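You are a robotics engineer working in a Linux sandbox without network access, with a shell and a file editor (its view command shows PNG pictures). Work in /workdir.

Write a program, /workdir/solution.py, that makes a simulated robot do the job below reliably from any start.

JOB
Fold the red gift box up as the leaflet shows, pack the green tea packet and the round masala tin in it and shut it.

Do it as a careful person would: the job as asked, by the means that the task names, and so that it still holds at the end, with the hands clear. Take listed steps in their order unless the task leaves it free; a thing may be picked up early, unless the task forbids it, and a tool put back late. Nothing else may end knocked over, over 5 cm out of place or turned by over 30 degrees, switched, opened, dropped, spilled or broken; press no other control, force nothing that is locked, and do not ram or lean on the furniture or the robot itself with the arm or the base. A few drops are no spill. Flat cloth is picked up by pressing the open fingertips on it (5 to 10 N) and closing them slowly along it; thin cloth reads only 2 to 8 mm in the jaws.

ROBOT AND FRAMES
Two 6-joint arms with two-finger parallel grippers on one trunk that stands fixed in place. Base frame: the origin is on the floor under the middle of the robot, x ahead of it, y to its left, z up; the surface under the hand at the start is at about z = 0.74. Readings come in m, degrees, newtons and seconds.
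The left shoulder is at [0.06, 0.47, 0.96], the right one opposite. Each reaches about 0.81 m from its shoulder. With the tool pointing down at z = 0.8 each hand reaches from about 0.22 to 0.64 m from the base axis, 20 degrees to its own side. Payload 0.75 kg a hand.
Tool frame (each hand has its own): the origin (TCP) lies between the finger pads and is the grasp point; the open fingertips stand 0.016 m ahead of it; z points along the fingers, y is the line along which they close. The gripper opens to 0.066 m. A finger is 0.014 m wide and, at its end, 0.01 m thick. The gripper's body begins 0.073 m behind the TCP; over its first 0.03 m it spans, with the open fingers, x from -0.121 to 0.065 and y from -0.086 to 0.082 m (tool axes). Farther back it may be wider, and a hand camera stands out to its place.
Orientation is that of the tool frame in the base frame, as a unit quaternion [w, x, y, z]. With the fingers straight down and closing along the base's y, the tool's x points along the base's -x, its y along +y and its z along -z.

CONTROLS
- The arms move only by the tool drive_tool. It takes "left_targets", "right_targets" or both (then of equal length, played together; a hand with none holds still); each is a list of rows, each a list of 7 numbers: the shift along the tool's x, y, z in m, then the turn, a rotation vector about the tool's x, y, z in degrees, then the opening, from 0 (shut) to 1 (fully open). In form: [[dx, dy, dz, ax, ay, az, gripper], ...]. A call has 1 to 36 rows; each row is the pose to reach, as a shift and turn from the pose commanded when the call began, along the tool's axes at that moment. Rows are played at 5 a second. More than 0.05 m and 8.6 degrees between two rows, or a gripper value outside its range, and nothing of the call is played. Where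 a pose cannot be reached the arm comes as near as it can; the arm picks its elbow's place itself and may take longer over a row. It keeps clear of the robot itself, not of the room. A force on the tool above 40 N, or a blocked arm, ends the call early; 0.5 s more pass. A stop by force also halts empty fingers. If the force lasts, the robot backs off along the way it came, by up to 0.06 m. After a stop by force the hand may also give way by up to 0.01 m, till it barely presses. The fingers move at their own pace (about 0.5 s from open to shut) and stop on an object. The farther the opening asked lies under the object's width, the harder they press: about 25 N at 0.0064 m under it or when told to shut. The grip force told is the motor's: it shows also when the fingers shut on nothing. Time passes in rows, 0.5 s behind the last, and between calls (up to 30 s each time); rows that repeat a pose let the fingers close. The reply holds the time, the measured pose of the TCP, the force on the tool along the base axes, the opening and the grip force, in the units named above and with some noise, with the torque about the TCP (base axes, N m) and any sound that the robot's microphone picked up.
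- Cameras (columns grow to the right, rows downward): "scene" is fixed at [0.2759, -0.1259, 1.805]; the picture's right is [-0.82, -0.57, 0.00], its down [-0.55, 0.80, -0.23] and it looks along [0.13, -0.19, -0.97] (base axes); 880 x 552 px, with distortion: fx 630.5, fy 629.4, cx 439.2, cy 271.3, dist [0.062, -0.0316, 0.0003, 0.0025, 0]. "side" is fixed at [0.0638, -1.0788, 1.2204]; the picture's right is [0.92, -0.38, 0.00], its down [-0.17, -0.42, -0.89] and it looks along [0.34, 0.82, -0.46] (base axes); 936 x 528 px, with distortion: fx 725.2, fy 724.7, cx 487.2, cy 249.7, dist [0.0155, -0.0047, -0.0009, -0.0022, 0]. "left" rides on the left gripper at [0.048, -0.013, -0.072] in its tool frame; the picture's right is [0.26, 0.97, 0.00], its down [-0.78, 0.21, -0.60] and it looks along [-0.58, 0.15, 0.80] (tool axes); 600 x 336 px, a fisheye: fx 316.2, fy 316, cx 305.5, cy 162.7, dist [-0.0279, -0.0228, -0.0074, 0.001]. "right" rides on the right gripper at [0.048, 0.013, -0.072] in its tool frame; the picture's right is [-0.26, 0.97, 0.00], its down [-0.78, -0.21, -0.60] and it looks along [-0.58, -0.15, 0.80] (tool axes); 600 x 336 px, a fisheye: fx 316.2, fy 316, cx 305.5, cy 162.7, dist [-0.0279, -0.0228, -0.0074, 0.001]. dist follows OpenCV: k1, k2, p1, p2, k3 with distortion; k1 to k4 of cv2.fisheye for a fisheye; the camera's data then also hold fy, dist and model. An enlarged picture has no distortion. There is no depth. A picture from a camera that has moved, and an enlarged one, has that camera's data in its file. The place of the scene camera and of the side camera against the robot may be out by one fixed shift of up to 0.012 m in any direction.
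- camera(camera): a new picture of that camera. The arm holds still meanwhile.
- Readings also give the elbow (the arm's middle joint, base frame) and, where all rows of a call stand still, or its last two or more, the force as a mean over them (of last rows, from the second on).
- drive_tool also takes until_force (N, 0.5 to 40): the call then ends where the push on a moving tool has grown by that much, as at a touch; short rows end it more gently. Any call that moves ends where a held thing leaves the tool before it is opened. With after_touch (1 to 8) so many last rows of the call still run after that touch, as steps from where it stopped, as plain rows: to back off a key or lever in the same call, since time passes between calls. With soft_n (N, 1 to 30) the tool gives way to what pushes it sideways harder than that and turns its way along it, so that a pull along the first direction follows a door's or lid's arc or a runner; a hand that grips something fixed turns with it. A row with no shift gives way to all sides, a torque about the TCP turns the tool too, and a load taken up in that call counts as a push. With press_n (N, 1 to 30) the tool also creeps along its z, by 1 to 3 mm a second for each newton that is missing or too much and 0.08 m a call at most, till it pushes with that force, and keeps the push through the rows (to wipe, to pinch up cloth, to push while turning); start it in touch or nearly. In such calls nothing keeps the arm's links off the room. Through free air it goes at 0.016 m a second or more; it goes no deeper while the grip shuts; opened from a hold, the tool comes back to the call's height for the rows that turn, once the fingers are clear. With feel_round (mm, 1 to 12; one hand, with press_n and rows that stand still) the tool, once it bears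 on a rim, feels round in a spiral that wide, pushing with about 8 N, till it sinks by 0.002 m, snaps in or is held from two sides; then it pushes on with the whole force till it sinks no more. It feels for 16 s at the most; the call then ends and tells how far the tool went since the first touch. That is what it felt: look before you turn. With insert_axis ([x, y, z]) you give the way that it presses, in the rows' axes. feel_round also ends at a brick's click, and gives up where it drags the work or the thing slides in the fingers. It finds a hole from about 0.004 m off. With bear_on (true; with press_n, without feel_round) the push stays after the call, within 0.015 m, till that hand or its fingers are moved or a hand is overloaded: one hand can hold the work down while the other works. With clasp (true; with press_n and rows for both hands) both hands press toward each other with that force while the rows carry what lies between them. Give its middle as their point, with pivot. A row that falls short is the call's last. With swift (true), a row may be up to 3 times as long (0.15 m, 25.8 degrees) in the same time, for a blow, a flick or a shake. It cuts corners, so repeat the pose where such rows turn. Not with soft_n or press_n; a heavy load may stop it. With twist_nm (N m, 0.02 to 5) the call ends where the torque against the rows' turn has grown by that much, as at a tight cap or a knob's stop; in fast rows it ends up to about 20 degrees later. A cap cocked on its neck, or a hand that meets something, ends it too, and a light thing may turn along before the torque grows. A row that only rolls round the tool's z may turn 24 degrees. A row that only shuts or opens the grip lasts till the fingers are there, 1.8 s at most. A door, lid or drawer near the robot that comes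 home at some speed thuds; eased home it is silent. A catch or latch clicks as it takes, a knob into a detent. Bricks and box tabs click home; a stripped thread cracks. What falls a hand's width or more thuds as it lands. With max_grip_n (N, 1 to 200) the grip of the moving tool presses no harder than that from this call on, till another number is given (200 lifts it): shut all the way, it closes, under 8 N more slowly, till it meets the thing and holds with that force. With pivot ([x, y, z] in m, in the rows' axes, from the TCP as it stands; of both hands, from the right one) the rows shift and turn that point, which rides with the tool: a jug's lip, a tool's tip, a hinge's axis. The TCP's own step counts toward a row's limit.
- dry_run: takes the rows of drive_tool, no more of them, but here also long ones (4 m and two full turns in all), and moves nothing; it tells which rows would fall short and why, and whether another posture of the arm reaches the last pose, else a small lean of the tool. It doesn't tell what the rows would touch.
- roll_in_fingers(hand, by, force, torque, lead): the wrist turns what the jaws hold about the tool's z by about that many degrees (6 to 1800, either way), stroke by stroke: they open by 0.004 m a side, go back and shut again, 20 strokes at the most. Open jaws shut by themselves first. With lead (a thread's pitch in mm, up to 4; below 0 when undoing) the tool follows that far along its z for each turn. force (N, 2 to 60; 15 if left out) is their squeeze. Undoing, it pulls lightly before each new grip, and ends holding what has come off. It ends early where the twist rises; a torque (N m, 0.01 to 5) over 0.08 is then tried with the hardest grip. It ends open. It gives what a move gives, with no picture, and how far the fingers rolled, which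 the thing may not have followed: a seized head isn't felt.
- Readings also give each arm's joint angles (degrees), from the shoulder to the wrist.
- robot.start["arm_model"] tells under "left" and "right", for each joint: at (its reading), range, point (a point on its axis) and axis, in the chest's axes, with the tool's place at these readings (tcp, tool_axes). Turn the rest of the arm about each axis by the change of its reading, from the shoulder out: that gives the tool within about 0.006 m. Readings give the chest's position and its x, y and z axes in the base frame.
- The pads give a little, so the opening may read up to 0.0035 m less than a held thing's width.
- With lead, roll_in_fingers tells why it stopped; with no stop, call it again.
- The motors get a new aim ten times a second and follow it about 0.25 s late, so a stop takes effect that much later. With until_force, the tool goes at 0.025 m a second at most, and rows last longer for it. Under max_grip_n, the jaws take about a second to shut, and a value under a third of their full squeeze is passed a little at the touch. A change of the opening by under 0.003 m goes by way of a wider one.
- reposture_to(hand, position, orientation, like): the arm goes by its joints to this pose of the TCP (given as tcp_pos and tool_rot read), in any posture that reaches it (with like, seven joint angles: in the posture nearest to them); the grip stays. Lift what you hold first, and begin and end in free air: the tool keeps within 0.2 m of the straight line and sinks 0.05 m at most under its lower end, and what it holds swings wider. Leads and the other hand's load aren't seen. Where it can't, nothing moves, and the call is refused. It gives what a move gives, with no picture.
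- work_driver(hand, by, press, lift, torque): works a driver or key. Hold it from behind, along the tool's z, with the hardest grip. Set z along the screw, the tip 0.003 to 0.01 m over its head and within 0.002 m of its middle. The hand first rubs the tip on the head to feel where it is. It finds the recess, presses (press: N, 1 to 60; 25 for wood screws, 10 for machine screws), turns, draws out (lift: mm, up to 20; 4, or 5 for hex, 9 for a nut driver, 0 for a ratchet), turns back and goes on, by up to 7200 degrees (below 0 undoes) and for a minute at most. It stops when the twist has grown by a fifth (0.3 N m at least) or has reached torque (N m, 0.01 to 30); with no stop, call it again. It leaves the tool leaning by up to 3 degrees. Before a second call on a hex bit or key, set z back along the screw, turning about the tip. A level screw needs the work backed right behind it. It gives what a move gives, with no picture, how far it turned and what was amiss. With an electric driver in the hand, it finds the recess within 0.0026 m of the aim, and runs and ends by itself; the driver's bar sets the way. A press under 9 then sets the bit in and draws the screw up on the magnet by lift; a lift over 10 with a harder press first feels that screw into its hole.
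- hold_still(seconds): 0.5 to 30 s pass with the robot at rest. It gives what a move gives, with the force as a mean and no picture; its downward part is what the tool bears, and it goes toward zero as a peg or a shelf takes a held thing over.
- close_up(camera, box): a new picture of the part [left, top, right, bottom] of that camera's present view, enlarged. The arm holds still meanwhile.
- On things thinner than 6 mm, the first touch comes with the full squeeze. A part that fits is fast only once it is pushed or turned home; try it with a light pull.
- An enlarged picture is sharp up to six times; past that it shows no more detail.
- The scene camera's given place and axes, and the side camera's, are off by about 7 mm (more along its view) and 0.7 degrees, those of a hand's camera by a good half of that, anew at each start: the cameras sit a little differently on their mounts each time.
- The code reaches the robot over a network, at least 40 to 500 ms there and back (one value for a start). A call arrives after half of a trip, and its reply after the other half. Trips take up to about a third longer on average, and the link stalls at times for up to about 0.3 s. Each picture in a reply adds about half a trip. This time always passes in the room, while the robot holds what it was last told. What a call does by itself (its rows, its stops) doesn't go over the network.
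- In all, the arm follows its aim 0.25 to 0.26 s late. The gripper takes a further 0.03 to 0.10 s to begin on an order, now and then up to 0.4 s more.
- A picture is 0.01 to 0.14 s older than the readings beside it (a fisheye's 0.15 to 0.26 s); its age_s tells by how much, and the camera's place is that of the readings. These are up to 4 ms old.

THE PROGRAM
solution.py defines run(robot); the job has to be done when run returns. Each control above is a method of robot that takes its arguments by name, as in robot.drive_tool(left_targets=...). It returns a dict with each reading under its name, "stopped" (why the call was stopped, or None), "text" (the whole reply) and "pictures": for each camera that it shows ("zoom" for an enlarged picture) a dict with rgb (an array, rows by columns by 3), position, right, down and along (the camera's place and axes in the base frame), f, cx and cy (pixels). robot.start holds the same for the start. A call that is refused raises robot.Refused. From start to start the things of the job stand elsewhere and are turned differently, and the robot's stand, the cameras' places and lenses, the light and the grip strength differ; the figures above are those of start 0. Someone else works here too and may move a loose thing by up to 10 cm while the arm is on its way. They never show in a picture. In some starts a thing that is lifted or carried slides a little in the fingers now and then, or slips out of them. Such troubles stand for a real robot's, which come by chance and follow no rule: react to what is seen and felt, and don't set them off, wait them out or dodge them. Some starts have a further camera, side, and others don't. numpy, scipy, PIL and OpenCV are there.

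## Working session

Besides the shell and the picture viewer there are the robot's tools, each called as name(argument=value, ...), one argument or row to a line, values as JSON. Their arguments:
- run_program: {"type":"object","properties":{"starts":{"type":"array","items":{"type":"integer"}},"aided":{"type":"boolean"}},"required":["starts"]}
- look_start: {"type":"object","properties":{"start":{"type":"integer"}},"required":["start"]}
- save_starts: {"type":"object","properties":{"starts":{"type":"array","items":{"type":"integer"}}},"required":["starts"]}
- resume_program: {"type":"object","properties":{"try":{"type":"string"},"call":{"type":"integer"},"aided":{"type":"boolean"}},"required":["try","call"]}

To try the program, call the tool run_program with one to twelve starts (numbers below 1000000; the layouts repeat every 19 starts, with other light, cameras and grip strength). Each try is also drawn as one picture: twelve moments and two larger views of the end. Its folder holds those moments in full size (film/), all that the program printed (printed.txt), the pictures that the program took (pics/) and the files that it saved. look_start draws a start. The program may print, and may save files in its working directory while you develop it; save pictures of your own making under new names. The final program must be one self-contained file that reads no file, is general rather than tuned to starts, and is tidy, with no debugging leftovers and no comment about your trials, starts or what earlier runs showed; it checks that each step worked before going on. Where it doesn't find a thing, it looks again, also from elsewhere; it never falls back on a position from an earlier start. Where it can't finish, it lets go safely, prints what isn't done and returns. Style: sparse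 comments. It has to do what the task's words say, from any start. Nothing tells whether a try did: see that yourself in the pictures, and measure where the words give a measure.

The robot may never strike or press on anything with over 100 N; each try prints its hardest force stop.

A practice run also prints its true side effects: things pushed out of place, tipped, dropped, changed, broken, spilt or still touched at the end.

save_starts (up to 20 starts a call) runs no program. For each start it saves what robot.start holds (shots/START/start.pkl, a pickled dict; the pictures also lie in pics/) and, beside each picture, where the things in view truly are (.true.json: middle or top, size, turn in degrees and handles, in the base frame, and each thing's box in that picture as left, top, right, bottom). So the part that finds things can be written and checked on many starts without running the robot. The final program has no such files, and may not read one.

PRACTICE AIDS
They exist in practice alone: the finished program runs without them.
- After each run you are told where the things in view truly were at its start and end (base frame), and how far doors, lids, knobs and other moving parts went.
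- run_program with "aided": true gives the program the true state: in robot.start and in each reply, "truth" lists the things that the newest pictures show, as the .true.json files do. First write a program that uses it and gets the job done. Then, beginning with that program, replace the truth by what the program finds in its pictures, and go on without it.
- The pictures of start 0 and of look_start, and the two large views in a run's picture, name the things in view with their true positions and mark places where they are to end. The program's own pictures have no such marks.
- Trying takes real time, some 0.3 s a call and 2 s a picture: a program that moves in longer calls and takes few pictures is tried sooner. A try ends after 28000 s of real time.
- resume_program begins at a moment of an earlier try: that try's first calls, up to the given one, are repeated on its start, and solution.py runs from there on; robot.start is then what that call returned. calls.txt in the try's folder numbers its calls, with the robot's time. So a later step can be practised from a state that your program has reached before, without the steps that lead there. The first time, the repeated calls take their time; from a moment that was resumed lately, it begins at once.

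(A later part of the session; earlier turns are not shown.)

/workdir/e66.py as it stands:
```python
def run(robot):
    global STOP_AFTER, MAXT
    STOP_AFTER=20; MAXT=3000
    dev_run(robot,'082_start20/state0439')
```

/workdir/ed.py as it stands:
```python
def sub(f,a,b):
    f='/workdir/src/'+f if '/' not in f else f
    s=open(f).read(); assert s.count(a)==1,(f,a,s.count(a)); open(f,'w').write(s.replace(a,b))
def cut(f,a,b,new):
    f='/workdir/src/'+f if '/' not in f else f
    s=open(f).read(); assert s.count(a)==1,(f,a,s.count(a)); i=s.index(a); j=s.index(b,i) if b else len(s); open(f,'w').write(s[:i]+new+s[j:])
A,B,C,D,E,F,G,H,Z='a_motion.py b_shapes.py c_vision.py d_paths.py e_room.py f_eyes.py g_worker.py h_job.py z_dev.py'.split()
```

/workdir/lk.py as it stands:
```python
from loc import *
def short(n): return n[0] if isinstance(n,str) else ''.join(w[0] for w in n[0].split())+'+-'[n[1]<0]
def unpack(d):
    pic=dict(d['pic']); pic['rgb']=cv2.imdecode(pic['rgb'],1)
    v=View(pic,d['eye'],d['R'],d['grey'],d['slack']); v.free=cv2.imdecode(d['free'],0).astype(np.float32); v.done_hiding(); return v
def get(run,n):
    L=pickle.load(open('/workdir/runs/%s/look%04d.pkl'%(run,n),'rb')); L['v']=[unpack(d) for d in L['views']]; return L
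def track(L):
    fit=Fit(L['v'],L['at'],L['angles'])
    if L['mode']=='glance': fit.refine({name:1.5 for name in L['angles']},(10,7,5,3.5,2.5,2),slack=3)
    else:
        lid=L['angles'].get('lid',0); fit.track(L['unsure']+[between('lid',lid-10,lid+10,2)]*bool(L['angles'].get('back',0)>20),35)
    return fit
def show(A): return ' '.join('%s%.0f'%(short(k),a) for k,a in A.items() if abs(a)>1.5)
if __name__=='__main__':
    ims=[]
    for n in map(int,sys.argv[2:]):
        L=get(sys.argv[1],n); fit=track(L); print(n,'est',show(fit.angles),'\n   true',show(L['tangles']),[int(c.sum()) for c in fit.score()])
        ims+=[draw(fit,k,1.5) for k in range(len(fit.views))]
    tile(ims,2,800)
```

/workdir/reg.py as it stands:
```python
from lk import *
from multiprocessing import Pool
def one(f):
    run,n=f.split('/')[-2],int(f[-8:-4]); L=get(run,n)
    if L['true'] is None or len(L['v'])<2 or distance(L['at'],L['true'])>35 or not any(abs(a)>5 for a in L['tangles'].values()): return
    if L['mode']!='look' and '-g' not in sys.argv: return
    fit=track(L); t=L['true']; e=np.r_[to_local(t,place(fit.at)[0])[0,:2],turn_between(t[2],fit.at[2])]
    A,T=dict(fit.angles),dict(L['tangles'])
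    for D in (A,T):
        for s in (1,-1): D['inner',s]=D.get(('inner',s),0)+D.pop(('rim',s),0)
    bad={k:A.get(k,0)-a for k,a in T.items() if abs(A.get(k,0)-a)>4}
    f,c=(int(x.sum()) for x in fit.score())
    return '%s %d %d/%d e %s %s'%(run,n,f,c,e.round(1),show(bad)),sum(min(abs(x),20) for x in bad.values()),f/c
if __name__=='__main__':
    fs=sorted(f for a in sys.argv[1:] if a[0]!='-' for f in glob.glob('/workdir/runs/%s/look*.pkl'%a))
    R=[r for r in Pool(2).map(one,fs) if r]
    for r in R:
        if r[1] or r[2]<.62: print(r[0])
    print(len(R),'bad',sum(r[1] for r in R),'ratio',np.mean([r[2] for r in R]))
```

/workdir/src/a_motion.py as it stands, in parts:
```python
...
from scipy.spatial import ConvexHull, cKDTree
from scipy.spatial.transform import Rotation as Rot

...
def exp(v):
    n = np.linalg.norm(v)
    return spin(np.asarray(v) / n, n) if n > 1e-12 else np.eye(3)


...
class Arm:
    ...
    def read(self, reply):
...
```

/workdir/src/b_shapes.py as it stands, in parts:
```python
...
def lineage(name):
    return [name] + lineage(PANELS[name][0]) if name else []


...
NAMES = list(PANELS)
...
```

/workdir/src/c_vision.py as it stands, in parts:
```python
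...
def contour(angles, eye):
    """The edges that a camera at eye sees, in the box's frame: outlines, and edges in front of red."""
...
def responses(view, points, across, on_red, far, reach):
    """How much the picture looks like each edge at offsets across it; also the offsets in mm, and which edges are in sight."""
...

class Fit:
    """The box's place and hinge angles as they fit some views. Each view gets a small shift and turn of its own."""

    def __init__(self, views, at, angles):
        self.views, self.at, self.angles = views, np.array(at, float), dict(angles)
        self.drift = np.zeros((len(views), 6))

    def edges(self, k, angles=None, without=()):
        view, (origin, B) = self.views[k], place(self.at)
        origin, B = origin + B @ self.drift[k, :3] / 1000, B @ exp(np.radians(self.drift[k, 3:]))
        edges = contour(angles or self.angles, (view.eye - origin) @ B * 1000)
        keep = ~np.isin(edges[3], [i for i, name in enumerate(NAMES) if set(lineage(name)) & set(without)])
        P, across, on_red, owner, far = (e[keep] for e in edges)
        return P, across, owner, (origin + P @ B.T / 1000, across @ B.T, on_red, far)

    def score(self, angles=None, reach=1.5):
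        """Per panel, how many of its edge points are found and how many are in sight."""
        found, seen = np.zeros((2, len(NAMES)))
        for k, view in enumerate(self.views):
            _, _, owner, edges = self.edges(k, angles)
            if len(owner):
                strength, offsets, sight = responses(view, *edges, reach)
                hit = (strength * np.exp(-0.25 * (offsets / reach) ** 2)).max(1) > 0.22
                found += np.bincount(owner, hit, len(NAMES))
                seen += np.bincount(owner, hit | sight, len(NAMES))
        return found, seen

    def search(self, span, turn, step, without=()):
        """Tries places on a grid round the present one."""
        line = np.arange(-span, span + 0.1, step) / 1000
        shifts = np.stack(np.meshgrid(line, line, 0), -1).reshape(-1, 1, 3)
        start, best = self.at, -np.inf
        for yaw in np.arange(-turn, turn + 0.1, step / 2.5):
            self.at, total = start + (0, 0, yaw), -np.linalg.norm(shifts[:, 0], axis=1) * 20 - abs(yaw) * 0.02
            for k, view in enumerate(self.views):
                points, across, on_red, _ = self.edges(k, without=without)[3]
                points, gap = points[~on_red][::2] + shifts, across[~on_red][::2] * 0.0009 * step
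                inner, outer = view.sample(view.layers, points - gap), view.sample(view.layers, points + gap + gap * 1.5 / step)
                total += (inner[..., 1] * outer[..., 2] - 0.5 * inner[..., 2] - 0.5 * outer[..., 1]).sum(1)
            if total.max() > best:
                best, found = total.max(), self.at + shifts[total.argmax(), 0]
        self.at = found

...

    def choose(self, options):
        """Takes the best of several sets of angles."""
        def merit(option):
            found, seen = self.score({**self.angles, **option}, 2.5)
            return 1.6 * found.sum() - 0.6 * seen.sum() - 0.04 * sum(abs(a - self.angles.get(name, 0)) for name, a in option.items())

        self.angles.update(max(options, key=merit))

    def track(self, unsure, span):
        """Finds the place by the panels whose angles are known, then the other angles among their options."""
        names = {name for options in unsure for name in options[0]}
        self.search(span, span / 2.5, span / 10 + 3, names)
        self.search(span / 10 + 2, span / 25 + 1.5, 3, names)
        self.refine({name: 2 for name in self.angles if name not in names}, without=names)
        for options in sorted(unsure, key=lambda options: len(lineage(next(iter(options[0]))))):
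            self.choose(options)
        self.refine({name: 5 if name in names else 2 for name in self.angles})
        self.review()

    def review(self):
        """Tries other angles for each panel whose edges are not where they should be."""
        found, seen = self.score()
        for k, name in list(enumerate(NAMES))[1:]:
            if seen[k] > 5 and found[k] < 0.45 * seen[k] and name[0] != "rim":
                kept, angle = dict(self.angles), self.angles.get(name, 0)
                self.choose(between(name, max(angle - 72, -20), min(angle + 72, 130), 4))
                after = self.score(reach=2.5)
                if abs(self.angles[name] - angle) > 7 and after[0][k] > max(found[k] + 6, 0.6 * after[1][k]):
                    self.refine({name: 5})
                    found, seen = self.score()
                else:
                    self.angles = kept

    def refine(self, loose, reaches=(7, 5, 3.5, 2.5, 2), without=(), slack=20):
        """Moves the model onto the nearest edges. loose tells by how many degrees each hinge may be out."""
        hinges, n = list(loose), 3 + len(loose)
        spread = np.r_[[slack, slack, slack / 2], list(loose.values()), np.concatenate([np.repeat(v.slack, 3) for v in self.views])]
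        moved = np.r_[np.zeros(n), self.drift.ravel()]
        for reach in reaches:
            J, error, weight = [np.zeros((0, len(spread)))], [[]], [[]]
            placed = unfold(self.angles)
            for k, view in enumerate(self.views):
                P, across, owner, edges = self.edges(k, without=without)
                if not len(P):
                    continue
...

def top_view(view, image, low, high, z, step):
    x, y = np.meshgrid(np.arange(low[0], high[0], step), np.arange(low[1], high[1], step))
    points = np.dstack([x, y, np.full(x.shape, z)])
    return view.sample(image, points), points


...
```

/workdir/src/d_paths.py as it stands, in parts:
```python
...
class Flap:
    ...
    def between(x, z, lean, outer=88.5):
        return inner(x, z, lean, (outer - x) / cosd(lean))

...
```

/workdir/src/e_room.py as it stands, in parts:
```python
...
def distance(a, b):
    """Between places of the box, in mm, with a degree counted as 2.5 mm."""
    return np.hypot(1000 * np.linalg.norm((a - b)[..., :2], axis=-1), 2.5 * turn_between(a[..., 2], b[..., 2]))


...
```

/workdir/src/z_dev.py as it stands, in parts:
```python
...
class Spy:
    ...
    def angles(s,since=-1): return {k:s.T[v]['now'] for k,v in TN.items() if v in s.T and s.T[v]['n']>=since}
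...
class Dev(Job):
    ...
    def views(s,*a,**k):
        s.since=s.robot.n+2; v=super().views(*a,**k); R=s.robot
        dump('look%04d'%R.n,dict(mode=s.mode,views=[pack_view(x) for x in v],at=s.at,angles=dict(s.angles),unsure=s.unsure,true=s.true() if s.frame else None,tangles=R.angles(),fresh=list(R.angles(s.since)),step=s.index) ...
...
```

View /workdir/v/mm.png

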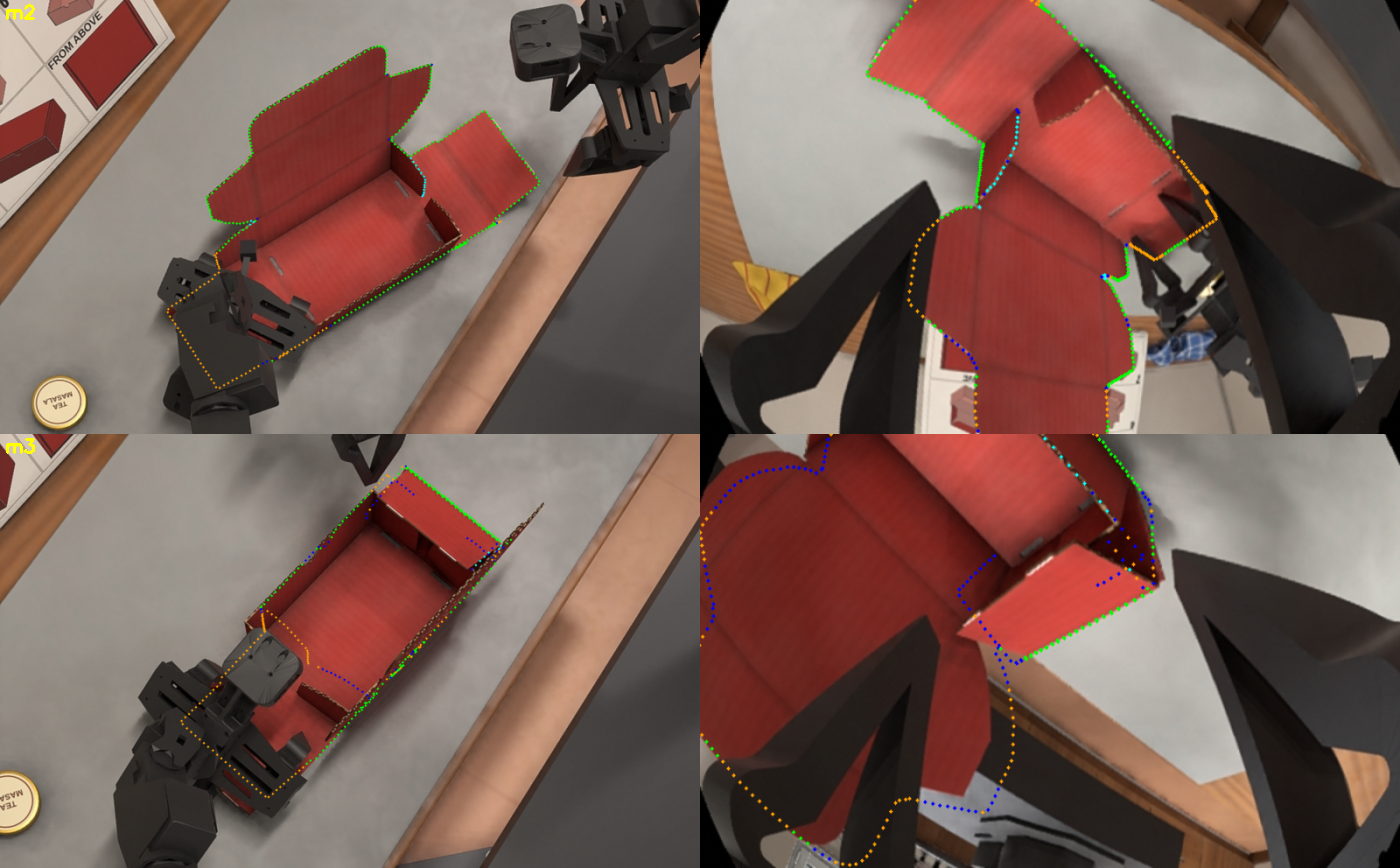

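```bash
cd /workdir; export OMP_NUM_THREADS=1; python3 - <<'E'
from ed import *
sub(C,'''class Fit:
    """The box's place and hinge angles as they fit some views. Each view gets a small shift and turn of its own."""

    def __init__(self, views, at, angles):
        self.views, self.at, self.angles = views, np.array(at, float), dict(angles)
        self.drift = np.zeros((len(views), 6))
''','''def is_rolled(angles, s):
    return angles.get(("outer", s), 0) > 84 and angles.get(("rim", s), 0) + angles.get(("inner", s), 0) > 165


def rolled_side(s):
    return {(name, s): 90 for name in ("outer", "rim", "inner", "front ear", "back ear")}


def distinct(pixels, size):
    """How many edge points these are, if those that fall on the same spot of the picture count as one."""
    return (1.15 / np.exp(-0.5 * cdist(pixels, pixels, "sqeuclidean") / size ** 2).sum(1)).sum()


class Fit:
    """The box's place and hinge angles as they fit some views. Each view gets a small shift and turn of its own."""

    def __init__(self, views, at, angles):
        self.views, self.at, self.angles = views, np.array(at, float), dict(angles)
        self.drift, self.lead = np.zeros((len(views), 6)), np.inf

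    def locked(self):
        return [name for s in (1, -1) if is_rolled(self.angles, s) for name in rolled_side(s)]
''')
sub(C,'''        edges = contour(angles or self.angles, (view.eye - origin) @ B * 1000)
        keep = ~np.isin(edges[3], [i for i, name in enumerate(NAMES) if set(lineage(name)) & set(without)])
''','''        edges = contour(angles or self.angles, (view.eye - origin) @ B * 1000)
        without = {*without, *[(wall + " ear", s) for wall in ("front", "back") for s in (1, -1) if is_rolled(angles or self.angles, s)]}
        keep = ~np.isin(edges[3], [i for i, name in enumerate(NAMES) if set(lineage(name)) & without])
''')
cut(C,'    def score(self, angles=None, reach=1.5):','    def search(self','''    def matches(self, angles=None, reach=1.5):
        """Per view its edges, the panel of each, which are found and which are in sight but missing."""
        for k, view in enumerate(self.views):
            _, _, owner, edges = self.edges(k, angles)
            if len(owner):
                strength, offsets, sight = responses(view, *edges, reach)
                hit = (strength * np.exp(-0.25 * (offsets / reach) ** 2)).max(1) > 0.22
                yield view, edges, owner, hit, sight & ~hit

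    def score(self):
        """Per panel, how many of its edge points are found and how many are in sight."""
        found, seen = np.zeros((2, len(NAMES)))
        for _, _, owner, hit, missing in self.matches():
            found += np.bincount(owner, hit, len(NAMES))
            seen += np.bincount(owner, hit | missing, len(NAMES))
        return found, seen

    def merit(self, option={}, reach=2.5):
        total = 0
        for view, (points, _, on_red, far), _, hit, missing in self.matches({**self.angles, **option}, reach):
            pixels, size = view.pixels(points), 2.2 * view.picture["f"] / np.median(far)
            total += sum(w * distinct(pixels[which], size) for w, which in ((1, hit), (-0.8, missing & ~on_red), (-0.35, missing & on_red)))
        return total

''')
cut(C,'    def choose(self, options):','    def refine(self','''    def choose(self, options):
        """Takes the best of several sets of angles, if it is clearly better than the present one, and tells its lead over unlike ones."""
        values = np.array([list(option.values()) for option in options], float)
        change = np.abs(values - [self.angles.get(name, 0) for name in options[0]]).sum(1)
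        merits = [self.merit(option) for option in options] - 0.15 * np.minimum(change, 40)
        best = merits.argmax()
        self.angles.update(options[best])
        return merits[best] - merits[np.abs(values - values[best]).sum(1) > 16].max(initial=-np.inf)

    def settle(self, unsure):
        """Finds the place by the panels whose angles are known, then the other angles among their options."""
        names = {name for options in unsure for name in options[0]}
        self.refine({name: 2 for name in self.angles if name not in names}, without=names)
        self.lead = min([self.choose(options) for options in sorted(unsure, key=lambda options: len(lineage(next(iter(options[0])))))], default=np.inf)
        self.refine({name: 5 if name in names else 2 for name in self.angles})
        return self

    def review(self):
        """Tries other angles for each panel whose edges are not where they should be."""
        found, seen = self.score()
        for k, name in list(enumerate(NAMES))[1:]:
            if seen[k] > 5 and found[k] < 0.45 * seen[k] and name[0] != "rim" and name not in self.locked():
                kept, angle, merit = dict(self.angles), self.angles.get(name, 0), self.merit()
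                self.choose(between(name, max(angle - 72, -20), min(angle + 72, 130), 4))
                if abs(self.angles[name] - angle) > 5 and self.merit() > merit + 10:
                    self.refine({name: 5})
                    found, seen = self.score()
                else:
                    self.angles = kept

''')
sub(C,'''        hinges, n = list(loose), 3 + len(loose)
''','''        loose = {name: spread for name, spread in loose.items() if name not in self.locked()}
        hinges, n = list(loose), 3 + len(loose)
''')
sub(C,'''def top_view(view''','''def track(views, at, angles, unsure, span):
    """The better of two fits: one from where the box was, and one from the best place within span mm of that."""
    near, far, names = Fit(views, at, angles), Fit(views, at, angles), {name for options in unsure for name in options[0]}
    far.search(span, span / 2.5, span / 10 + 3, names)
    far.search(span / 10 + 2, span / 25 + 1.5, 3, names)
    fits = [far] + [near] * bool(distance(near.at, far.at) > 7)
    best = max((fit.settle(unsure) for fit in fits), key=lambda fit: fit.merit(reach=1.5))
    best.review()
    return best


def top_view(view''')
sub(A,'from scipy.spatial.transform','from scipy.spatial.distance import cdist\nfrom scipy.spatial.transform')
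E
head -20 src/a_motion.py
python3 - <<'E'
s=open('/workdir/lk.py').read()
s=s.replace('''def track(L):
    fit=Fit(L['v'],L['at'],L['angles'])''','''track0=track
def track(L):
    A=dict(L['angles'])
    for s in (1,-1):
        if is_rolled(A,s): A.update(rolled_side(s))
    fit=Fit(L['v'],L['at'],A)''').replace("fit.track(L['unsure']+","fit=track0(L['v'],L['at'],A,L['unsure']+")
open('/workdir/lk.py','w').write(s)
s=open('/workdir/reg.py').read()
s=s.replace("    if L['mode']!='look'","    if '-u' in sys.argv and not L['unsure']: return\n    if L['mode']!='look'").replace("'%s %d %d/%d e %s %s'%(run,n,f,c,e.round(1),show(bad)),sum(min(abs(x),20) for x in bad.values()),f/c","'%s %d s%d %d/%d lead %.0f e %s %s'%(run[:3]+run[9:],n,L['step'],f,c,min(fit.lead,99),e.round(1),show(bad)),sum(min(abs(x),20) for x in bad.values())+10*(np.hypot(*e[:2])>4),f/c,fit.lead").replace("if r[1] or r[2]<.62","if r[1]>6 or r[2]<.62").replace("np.mean([r[2] for r in R]))","np.mean([r[2] for r in R]),'leads<3,5,8',[sum(r[3]<x for r in R) for x in (3,5,8)])")
open('/workdir/reg.py','w').write(s)
E
time python3 reg.py '082*' '083*' '084*' -u
```

```text
import heapq
import re

import cv2
import numpy as np
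from scipy.optimize import least_squares
from scipy.spatial import ConvexHull, cKDTree
from scipy.spatial.distance import cdist
from scipy.spatial.transform import Rotation as Rot

X, Y, Z = np.eye(3)
DOWN = np.diag([-1.0, 1.0, -1.0])
HANDS = ("left", "right")
JOINTS = [0, 1, 3, 4, 5, 6]
BOARD_Z = 0.746
TIP = 0.016
OPEN = 0.066
CROOK = np.arctan2(0.0596, 0.3)
STIFF = np.array([50.0, 280.0, 240.0, 30.0, 40.0, 12.0])
PLAY = np.radians([0.3, 0.23, 0.3, 0.19, 0.15, 0.28])
08219 255 s5 396/433 lead 34 e [ 0.7 -1.6  0.2] be-11
08220 502 s12 372/453 lead 8 e [-0.4  0.1 -0.2] o--7 i-14
08220 522 s12 388/460 lead 18 e [-0.3 -0.3 -0.2] o--6 i-12
08220 539 s12 388/462 lead 21 e [-0.4 -1.1 -0.1] o--7 i-13
08221 267 s5 606/629 lead 43 e [-0.3 -1.4 -0.5] be-10
08221 566 s12 416/489 lead 51 e [-0.2  1.4 -0.5] o--20
08221 587 s12 414/482 lead 49 e [ 0.1  0.9 -0.5] o--20
08221 608 s12 266/443 lead 8 e [-0.6  2.1 -0.7] o--23 i-167
08222 244 s5 543/566 lead 45 e [ 0.8 -1.1  0.1] be-11
08222 465 s12 497/555 lead 85 e [-1.5  0.9  0.3] o--12
08223 581 s12 510/570 lead 29 e [ 0.  -0.4  0.2] o--15
08225 495 s12 284/351 lead 0 e [-1.5 -0.4  1.2] i+5 o--4 i-10
08225 512 s12 284/364 lead 39 e [-0.8 -0.7  0.1] i+5 i-7
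08225 528 s12 300/368 lead 41 e [-0.8 -0.6  0.2] i+5 i-6
08225 550 s12 321/375 lead 6 e [-1.4  0.8  0.7] i+6 o--22
08226 294 s5 608/633 lead 37 e [1.3 0.2 0.7] be-11
08226 539 s12 199/344 lead 2 e [-4.1  0.2  0.5] b6 l-10 i+6 w--6 o-41 i-170
08230 251 s5 458/537 lead 45 e [0.1 0.1 0.6] be-11
08230 457 s12 530/612 lead 31 e [0.3 0.4 0.5] i+4 o--19
08232 323 s5 455/494 lead 41 e [ 0.1 -1.  -0. ] be-11
08232 544 s12 480/624 lead 15 e [ 0.4 -0.1 -0.2] f6
08234 304 s5 411/448 lead 44 e [0.1 1.4 0.7] be-11
08234 603 s12 602/691 lead 37 e [ 0.8 -0.7  0.8] o--21 i-9
08234 622 s12 587/687 lead 37 e [ 0.8 -0.8  0.6] o--22 i-11
08236 410 s11 535/632 lead 32 e [0.3 0.3 0.8] b-5 l8
08236 428 s12 528/651 lead 17 e [0.4 1.1 0.1] b-5 l7 i+4
08236 448 s12 417/544 lead 34 e [-0.2  0.6  0.6] o--19
08236 524 s12 333/424 lead 2 e [-0.4  2.1  0.8] be--5 o--39 i-18
08236 545 s12 329/501 lead 4 e [0.2 1.4 0.8] i-142
08236 567 s12 352/515 lead 0 e [-0.6  0.8  0.2] i-146
08320 488 s12 488/535 lead 9 e [ 0.1  0.1 -0. ] be-7
08420 793 s20 493/522 lead 12 e [ 0.7  0.6 -0.8] t10
191 bad 680.5278950446552 ratio 0.9001162236187484 leads<3,5,8 [np.int64(9), np.int64(14), np.int64(21)]
real	8m47.289s
user	15m26.751s
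sys	0m5.779s
```

```bash
cd /workdir; awk '($1>=450 && $1<=456)||($1>=477 && $1<=497)||($1>=563 && $1<=569)||($1>=580 && $1<=596)||($1>=782&&$1<=790)' runs/084_start20/trace.txt | sed -e 's/\[.*//' | cut -c1-120; grep -n "" runs/082_start29/log.txt | sed -n 1,75p | cut -c1-170
```

```text
450 804 r 1 F -4 -2 2 w6.2/0 z40.3 fe+88 be+84 i+22 fe-88 be-82 o-35 i-20 
451 805 r 1 F -4 -2 1 w6.0/0 z40.4 fe+88 be+84 i+22 fe-88 be-82 o-36 i-19 
452 809 r 15 F -4 -5 4 w1.2/31 z26.2 fe+88 be+84 i+22 fe-88 be-82 o-22 r-88 i-9 
453 812 . 0 F -3 -5 6 w1.2/30 z26.4 fe+88 be+84 i+22 fe-88 be-82 o-22 r-88 i-9 
454 815 r 10 F -5 -7 2 w1.2/30 z63.9 fe+88 be+84 i+22 fe-88 be-87 o-81 r-37 i-4 
455 818 . 0 F -5 -6 1 w1.2/30 z63.8 f85 fe+88 be+84 i+22 fe-88 be-88 o-81 r-37 i-3 
456 822 r 14 F -1 0 -3 w28.2/0 z115.2 fe+88 be+84 i+22 fe-88 be-82 o-43 r-49 i-17 
477 859 r 1 F -4 -1 1 w65.8/0 z110.0 fe+88 be+84 i+22 fe-88 o-41 r-49 i-17 
478 860 r 1 F -5 -2 0 w65.8/0 z109.4 fe+88 be+84 i+22 fe-88 o-41 r-49 i-17 
479 860 r 1 F 5 0 -2 w65.8/0 z109.6 fe+88 be+84 i+22 fe-88 o-41 r-49 i-17 
480 861 r 1 F 6 1 -1 w65.8/0 z111.2 fe+88 be+84 i+22 fe-88 o-41 r-49 i-17 
481 870 r 36 F -2 -1 3 w36.3/0 z26.7 f85 b83 fe+88 be+84 i+22 fe-89 be-89 o-88 r-81 i-60 
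482 871 r 5 F 6 2 -2 w17.4/1 z13.6 f85 b84 fe+88 be+84 i+22 fe-90 be-92 o-90 r-87 i-80 
483 873 r 8 F 5 2 -1 w6.1/20 z14.2 f85 fe+88 be+84 i+22 fe-90 be-90 o-90 r-72 i-108 
484 874 r 2 F 8 5 3 w6.2/16 z14.1 f85 fe+88 be+84 i+22 fe-90 be-90 o-90 r-72 i-108 
485 875 r 2 F 6 4 12 w6.2/16 z14.1 f85 fe+88 be+84 i+22 fe-90 be-90 o-90 r-72 i-108 
486 876 r 2 F 4 3 16 w6.2/17 z14.2 f85 fe+88 be+84 i+22 fe-90 be-90 o-90 r-73 i-107 
487 878 r 2 F 8 6 19 w6.3/16 z12.4 f85 fe+88 be+84 i+22 fe-90 be-89 o-90 r-88 i-92 
488 879 r 2 F 10 8 19 w6.3/15 z6.7 f85 fe+88 be+84 i+22 fe-90 be-89 o-90 r-88 i-92 
489 880 r 2 F 2 4 0 w6.3/15 z8.3 f85 fe+88 be+84 i+22 fe-89 be-89 o-90 r-88 i-92 
490 884 r 11 F -1 0 2 w0.0/24 z65.7 fe+88 be+84 i+22 fe-89 be-89 o-90 r-87 i-92 
491 885 r 1 F 6 4 -2 w0.0/24 z65.7 fe+88 be+84 i+22 fe-89 be-89 o-90 r-87 i-92 
492 886 r 1 F 1 1 -4 w0.0/23 z66.8 fe+88 be+84 i+22 fe-89 be-89 o-90 r-87 i-92 
493 886 r 1 F -4 -3 1 w0.0/23 z66.9 fe+88 be+84 i+22 fe-89 be-89 o-90 r-87 i-92 
494 889 r 12 F 0 1 21 w0.0/23 z60.5 fe+88 be+84 i+22 fe-89 be-89 o-90 r-88 i-92 
495 891 r 5 F 0 -1 -4 w0.0/24 z89.9 fe+88 be+84 i+22 fe-89 be-89 o-90 r-87 i-92 
496 895 r 15 F -7 -3 0 w65.8/0 z126.7 f85 fe+88 be+84 i+22 fe-89 o-90 r-87 i-92 
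497 896 r 4 F -9 -4 -1 w65.8/0 z136.3 f85 b84 fe+88 be+84 i+22 fe-89 r-87 i-92 
563 1031 r 1 F -4 -3 4 w6.2/1 z27.0 f89 fe+88 be+84 o+37 i+18 fe-90 be-89 o-90 r-87 i-92 
564 1032 r 1 F 0 -1 -6 w6.2/0 z28.0 f89 fe+88 be+84 o+38 i+18 fe-90 be-89 o-90 r-87 i-92 
565 1032 r 1 F 0 2 1 w5.9/0 z28.7 f89 fe+88 be+84 o+39 i+16 fe-90 be-89 o-90 r-87 i-92 
566 1036 r 15 F -6 -7 5 w1.9/32 z19.2 f91 b84 fe+88 be+84 o+24 r+82 i+13 fe-90 be-90 o-90 r-87 i-92 
567 1040 . 0 F -6 -7 4 w1.9/31 z19.3 f91 b84 fe+88 be+84 o+24 r+83 i+12 fe-90 be-90 o-90 r-87 i-92 
568 1042 r 10 F -8 -11 -1 w1.8/31 z52.0 f91 fe+89 be+88 o+80 r+36 i+6 fe-90 be-90 o-90 r-87 i-92 
569 1046 . 0 F -8 -10 -1 w1.8/31 z52.1 f91 fe+89 be+88 o+80 r+36 i+6 fe-90 be-90 o-90 r-87 i-92 
580 1070 r 1 F 1 0 1 w66.1/0 z104.8 f91 b84 fe+88 o+42 r+46 i+19 fe-90 be-90 o-90 r-87 i-92 
581 1078 r 36 F -2 -2 2 w35.7/1 z26.8 f90 b84 fe+90 be+89 o+89 r+91 i+51 fe-90 o-90 r-87 i-92 
582 1080 r 5 F 5 7 -2 w18.9/0 z15.2 f89 fe+90 be+90 o+90 r+93 i+71 fe-90 be-90 o-90 r-87 i-92 
583 1082 r 8 F 4 9 1 w5.9/20 z15.7 f89 fe+90 be+90 o+90 r+71 i+109 fe-90 be-90 o-90 r-87 i-92 
584 1083 r 2 F 7 8 6 w6.0/17 z15.8 f89 fe+90 be+90 o+90 r+71 i+109 fe-90 be-90 o-90 r-87 i-92 
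585 1084 r 2 F 5 7 10 w6.0/17 z15.8 f89 fe+90 be+90 o+90 r+72 i+109 fe-90 be-90 o-90 r-87 i-92 
586 1085 r 2 F 7 9 16 w6.2/18 z15.5 f89 fe+90 be+90 o+90 r+76 i+104 fe-90 be-90 o-90 r-87 i-92 
587 1086 r 2 F 6 8 19 w6.4/17 z12.8 f89 fe+90 be+90 o+90 r+89 i+92 fe-90 be-90 o-90 r-87 i-92 
588 1088 r 2 F 5 9 22 w6.2/16 z6.2 f89 fe+90 be+90 o+90 r+89 i+92 fe-90 be-90 o-90 r-87 i-92 
589 1089 r 2 F 1 4 -2 w6.4/16 z6.8 f89 fe+90 be+90 o+90 r+89 i+92 fe-90 be-90 o-90 r-87 i-92 
590 1092 r 11 F 1 2 2 w0.0/24 z67.5 f89 fe+90 be+90 o+90 r+88 i+92 fe-90 be-90 o-90 r-87 i-92 
591 1093 r 1 F -4 -6 2 w0.0/24 z64.4 f89 fe+90 be+90 o+90 r+88 i+92 fe-90 be-90 o-90 r-87 i-92 
592 1094 r 1 F 1 2 -3 w0.0/24 z65.7 f89 fe+90 be+90 o+90 r+88 i+92 fe-90 be-90 o-90 r-87 i-92 
593 1094 r 1 F 0 0 -3 w0.0/24 z67.2 f89 fe+90 be+90 o+90 r+88 i+92 fe-90 be-90 o-90 r-87 i-92 
594 1097 r 12 F 0 -1 24 w0.0/24 z60.2 f89 fe+90 be+90 o+90 r+91 i+90 fe-90 be-90 o-90 r-87 i-92 
595 1099 r 5 F 0 0 -4 w0.0/24 z90.6 f89 fe+90 be+90 o+90 r+90 i+90 fe-90 be-90 o-90 r-87 i-92 
596 1102 r 10 F 2 6 -2 w66.1/0 z175.1 f89 b85 fe+90 o+90 r+90 i+90 fe-90 be-90 o-90 r-87 i-92 
782 1472 r 1 F 10 7 2 w42.6/0 z231.2 b85 t49 be+90 w+93 o+90 r+90 i+90 be-90 w-94 r-87 i-93 
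783 1473 r 3 F 10 8 3 w42.4/0 z202.1 b85 t49 be+90 w+93 r+90 i+90 be-90 w-94 o-90 r-87 i-93 
784 1476 r 9 F 1 1 5 w42.5/1 z167.4 b85 t97 be+90 w+93 r+90 i+90 be-90 w-94 o-90 r-87 i-93 
785 1476 r 1 F 1 2 4 w42.5/0 z165.8 b85 t100 be+90 w+93 r+90 i+90 be-90 w-94 o-90 r-87 i-93 
786 1480 r 15 F 1 0 3 w24.7/2 z76.9 f89 l77 t122 fe+90 w+93 r+90 i+90 fe-90 w-94 o-90 r-87 i-93 
787 1483 r 12 F 0 -1 5 w61.9/1 z57.2 f89 l97 t82 fe+90 w+93 r+90 i+90 fe-90 w-94 o-90 r-87 i-93 
788 1488 . 0 F 1 -2 6 w61.8/0 z57.1 f89 l97 t82 fe+90 w+93 r+90 i+90 fe-90 w-94 o-90 r-87 i-93 
789 1490 r 7 F 0 0 -4 w61.3/0 z118.0 f89 l97 t82 fe+90 w+93 r+90 i+90 fe-90 w-94 o-90 r-87 i-93 
790 1492 r 6 F 5 3 0 w65.5/0 z189.1 f89 b85 l97 t82 fe+90 be+90 w+93 o+90 r+90 i+90 w-94 r-87 
1:STEP 0 get_ready right call 0 t0
2: calib right 16 {'right'} [ 0.1 -0.3  0.5  0.8 -0.9 -2.7] [-5.  -4.2  5.8]
3:STEP 0 get_ready right call 65 t114
4:STEP 1 clear_place call 65 t114
5:   thing 67 mas 480 0 score 0.63 err [ 0.9 -0.5  0. ]
6:   thing 68 mas 24 0 score 0.99 err [ 0.4 -0.4  0. ]
7:   thing 70 tea 480 0 score 0.54 err [-0.4 -0.8 -0.2]
8:   thing 71 tea 24 0 score 1.00 err [-0.3  0.   0.8]
9:   thing 76 mas 42 0 score 0.81 err [3.2 1.7 0. ]
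10:   thing 94 tea 120 0 score 0.54 err [-0.2 -0.5 -0.2]
11:   thing 94 mas 120 0 score 0.65 err [ 0.9 -0.   0. ]
12:STEP 1 clear_place call 94 t168
13:STEP 2 get_ready left call 94 t168
14: calib left 28 {'right', 'left'} [-0.2  0.3 -0.   0.3 -1.7 -0.1] [ 2.5 -0.6 -5.1]
15:STEP 2 get_ready left call 139 t244
16:STEP 3 make_handle call 139 t244
17:   thing 140 tea 120 0 score 0.53 err [-0.6 -0.5  0.4]
18:   thing 140 mas 120 0 score 0.65 err [ 0.7 -0.3  0. ]
19:  slide 140 right [-175.    0.    4.] 0 [   0.307   -0.189 -158.279] [   0.285   -0.2   -158.279]
20:   glance 144 t264 209/276 e -0.2 -0.1 0.1  
21:   look 154 t276 466/559 e 0.6 -0.8 -0.2  | 
22:  slid off by [-0.7 -1.7  0.8]
23:   glance 159 t285 219/308 e -0.0 -1.2 -0.2  
24:  TEXT 174 right hand out of reach, approached as far as the arm can: row 7 (row 7: the arm would meet the robot's body; short by 0.005 m and 4.0 degrees)
25:  TROUBLE 174 a hand fell short of its aim ['make_handle', 'lift_ear', 'lift_flap', 'move', 'play']
26:  TEXT 177 right hand out of reach, approached as far as the arm can: row 1 (row 1: the arm would meet the robot's body; short by 0.014 m and 0.0 degrees)
27:  TEXT 178 right hand out of reach, approached as far as the arm can: row 1 (row 1: the arm would meet the robot's body; short by 0.023 m and 1.0 degrees)
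28:   look 185 t323 422/521 e -0.5 -0.8 -0.3  | 
29:STEP 3 make_handle call 185 t323
30:   thing 186 tea 120 0 score 0.55 err [-0.5 -0.3 -0.6]
31:   thing 186 mas 120 0 score 0.65 err [ 0.8 -0.2  0. ]
32:  slide 186 right [-175.    0.    4.] 0 [   0.274   -0.211 -157.563] [   0.3     -0.2   -157.563]
33:   glance 191 t348 187/277 e 0.2 -0.8 -0.2  
34:   look 202 t362 474/562 e 0.2 -0.4 0.3  | 
35:  slid off by [-3.2  1.  -0.4]
36:   glance 207 t371 232/313 e -0.3 -0.5 0.3  
37:   look 231 t409 375/479 e -0.6 -0.6 0.1  | 
38:STEP 3 make_handle call 231 t409
39:   glance 237 t427 222/307 e -0.3 -1.0 0.2  
40:   look 261 t465 372/467 e -0.0 -0.2 0.0  | 
41:STEP 3 make_handle call 261 t465
42:   glance 267 t483 202/286 e 0.1 -0.3 0.0  
43:   look 290 t520 361/463 e -0.5 -0.6 -0.3  | 
44:STEP 3 make_handle call 290 t520
45:   glance 296 t537 190/282 e -0.2 -0.8 -0.2  
46:  TEXT 310 right hand out of reach, approached as far as the arm can: row 7 (row 7: the arm would meet the robot's body; short by 0.005 m and 4.0 degrees)
47:  TROUBLE 310 a hand fell short of its aim ['make_handle', 'lift_ear', 'lift_flap', 'move', 'play']
48:  TEXT 312 right hand out of reach, approached as far as the arm can: row 1 (row 1: the arm would meet the robot's body; short by 0.003 m and 0.0 degrees)
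49:   look 318 t571 413/518 e -0.8 -0.1 0.0  | 
50:STEP 3 make_handle call 318 t571
51:   thing 319 tea 120 0 score 0.54 err [-0.4 -0.1 -0.6]
52:   thing 319 mas 120 0 score 0.66 err [ 0.9 -0.1  0. ]
53:  slide 319 right [-175.    0.    4.] 0 [   0.266   -0.214 -160.269] [   0.285   -0.22  -160.269]
54:   glance 324 t588 179/276 e -0.2 -0.0 0.1  
55:   look 335 t601 461/557 e 0.2 -0.8 -0.4  | 
56:  slid off by [-2.4  4.6 -1.4]
57:   glance 340 t610 208/297 e -0.3 -1.3 -0.4  
58:  TEXT 354 right hand out of reach, approached as far as the arm can: row 7 (row 7: the arm would meet the robot's body; short by 0.004 m and 4.0 degrees)
59:  TROUBLE 354 a hand fell short of its aim ['make_handle', 'lift_ear', 'lift_flap', 'move', 'play']
60:   look 363 t645 343/459 e -0.4 -0.9 0.2  | 
61:STEP 3 make_handle call 363 t645
62:   thing 364 tea 120 0 score 0.53 err [-0.3 -0.6 -0.6]
63:   thing 364 mas 120 0 score 0.65 err [1.1 0.1 0. ]
64:  slide 364 right [-175.    0.    4.] 0 [   0.27    -0.22  -162.087] [   0.285   -0.22  -162.087]
65:   glance 369 t662 178/276 e -0.3 -0.6 0.3  
66:   look 380 t676 454/553 e 0.2 -0.7 -0.2  | 
67:  slid off by [-4.3  0.5 -0.4]
68:   glance 385 t685 211/304 e -0.2 -0.9 -0.1  
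69:  TEXT 399 right hand out of reach, approached as far as the arm can: row 7 (row 7: the arm would meet the robot's body; short by 0.005 m and 4.0 degrees)
70:  TROUBLE 399 a hand fell short of its aim ['make_handle', 'lift_ear', 'lift_flap', 'move', 'play']
71:END 407 t720 
```

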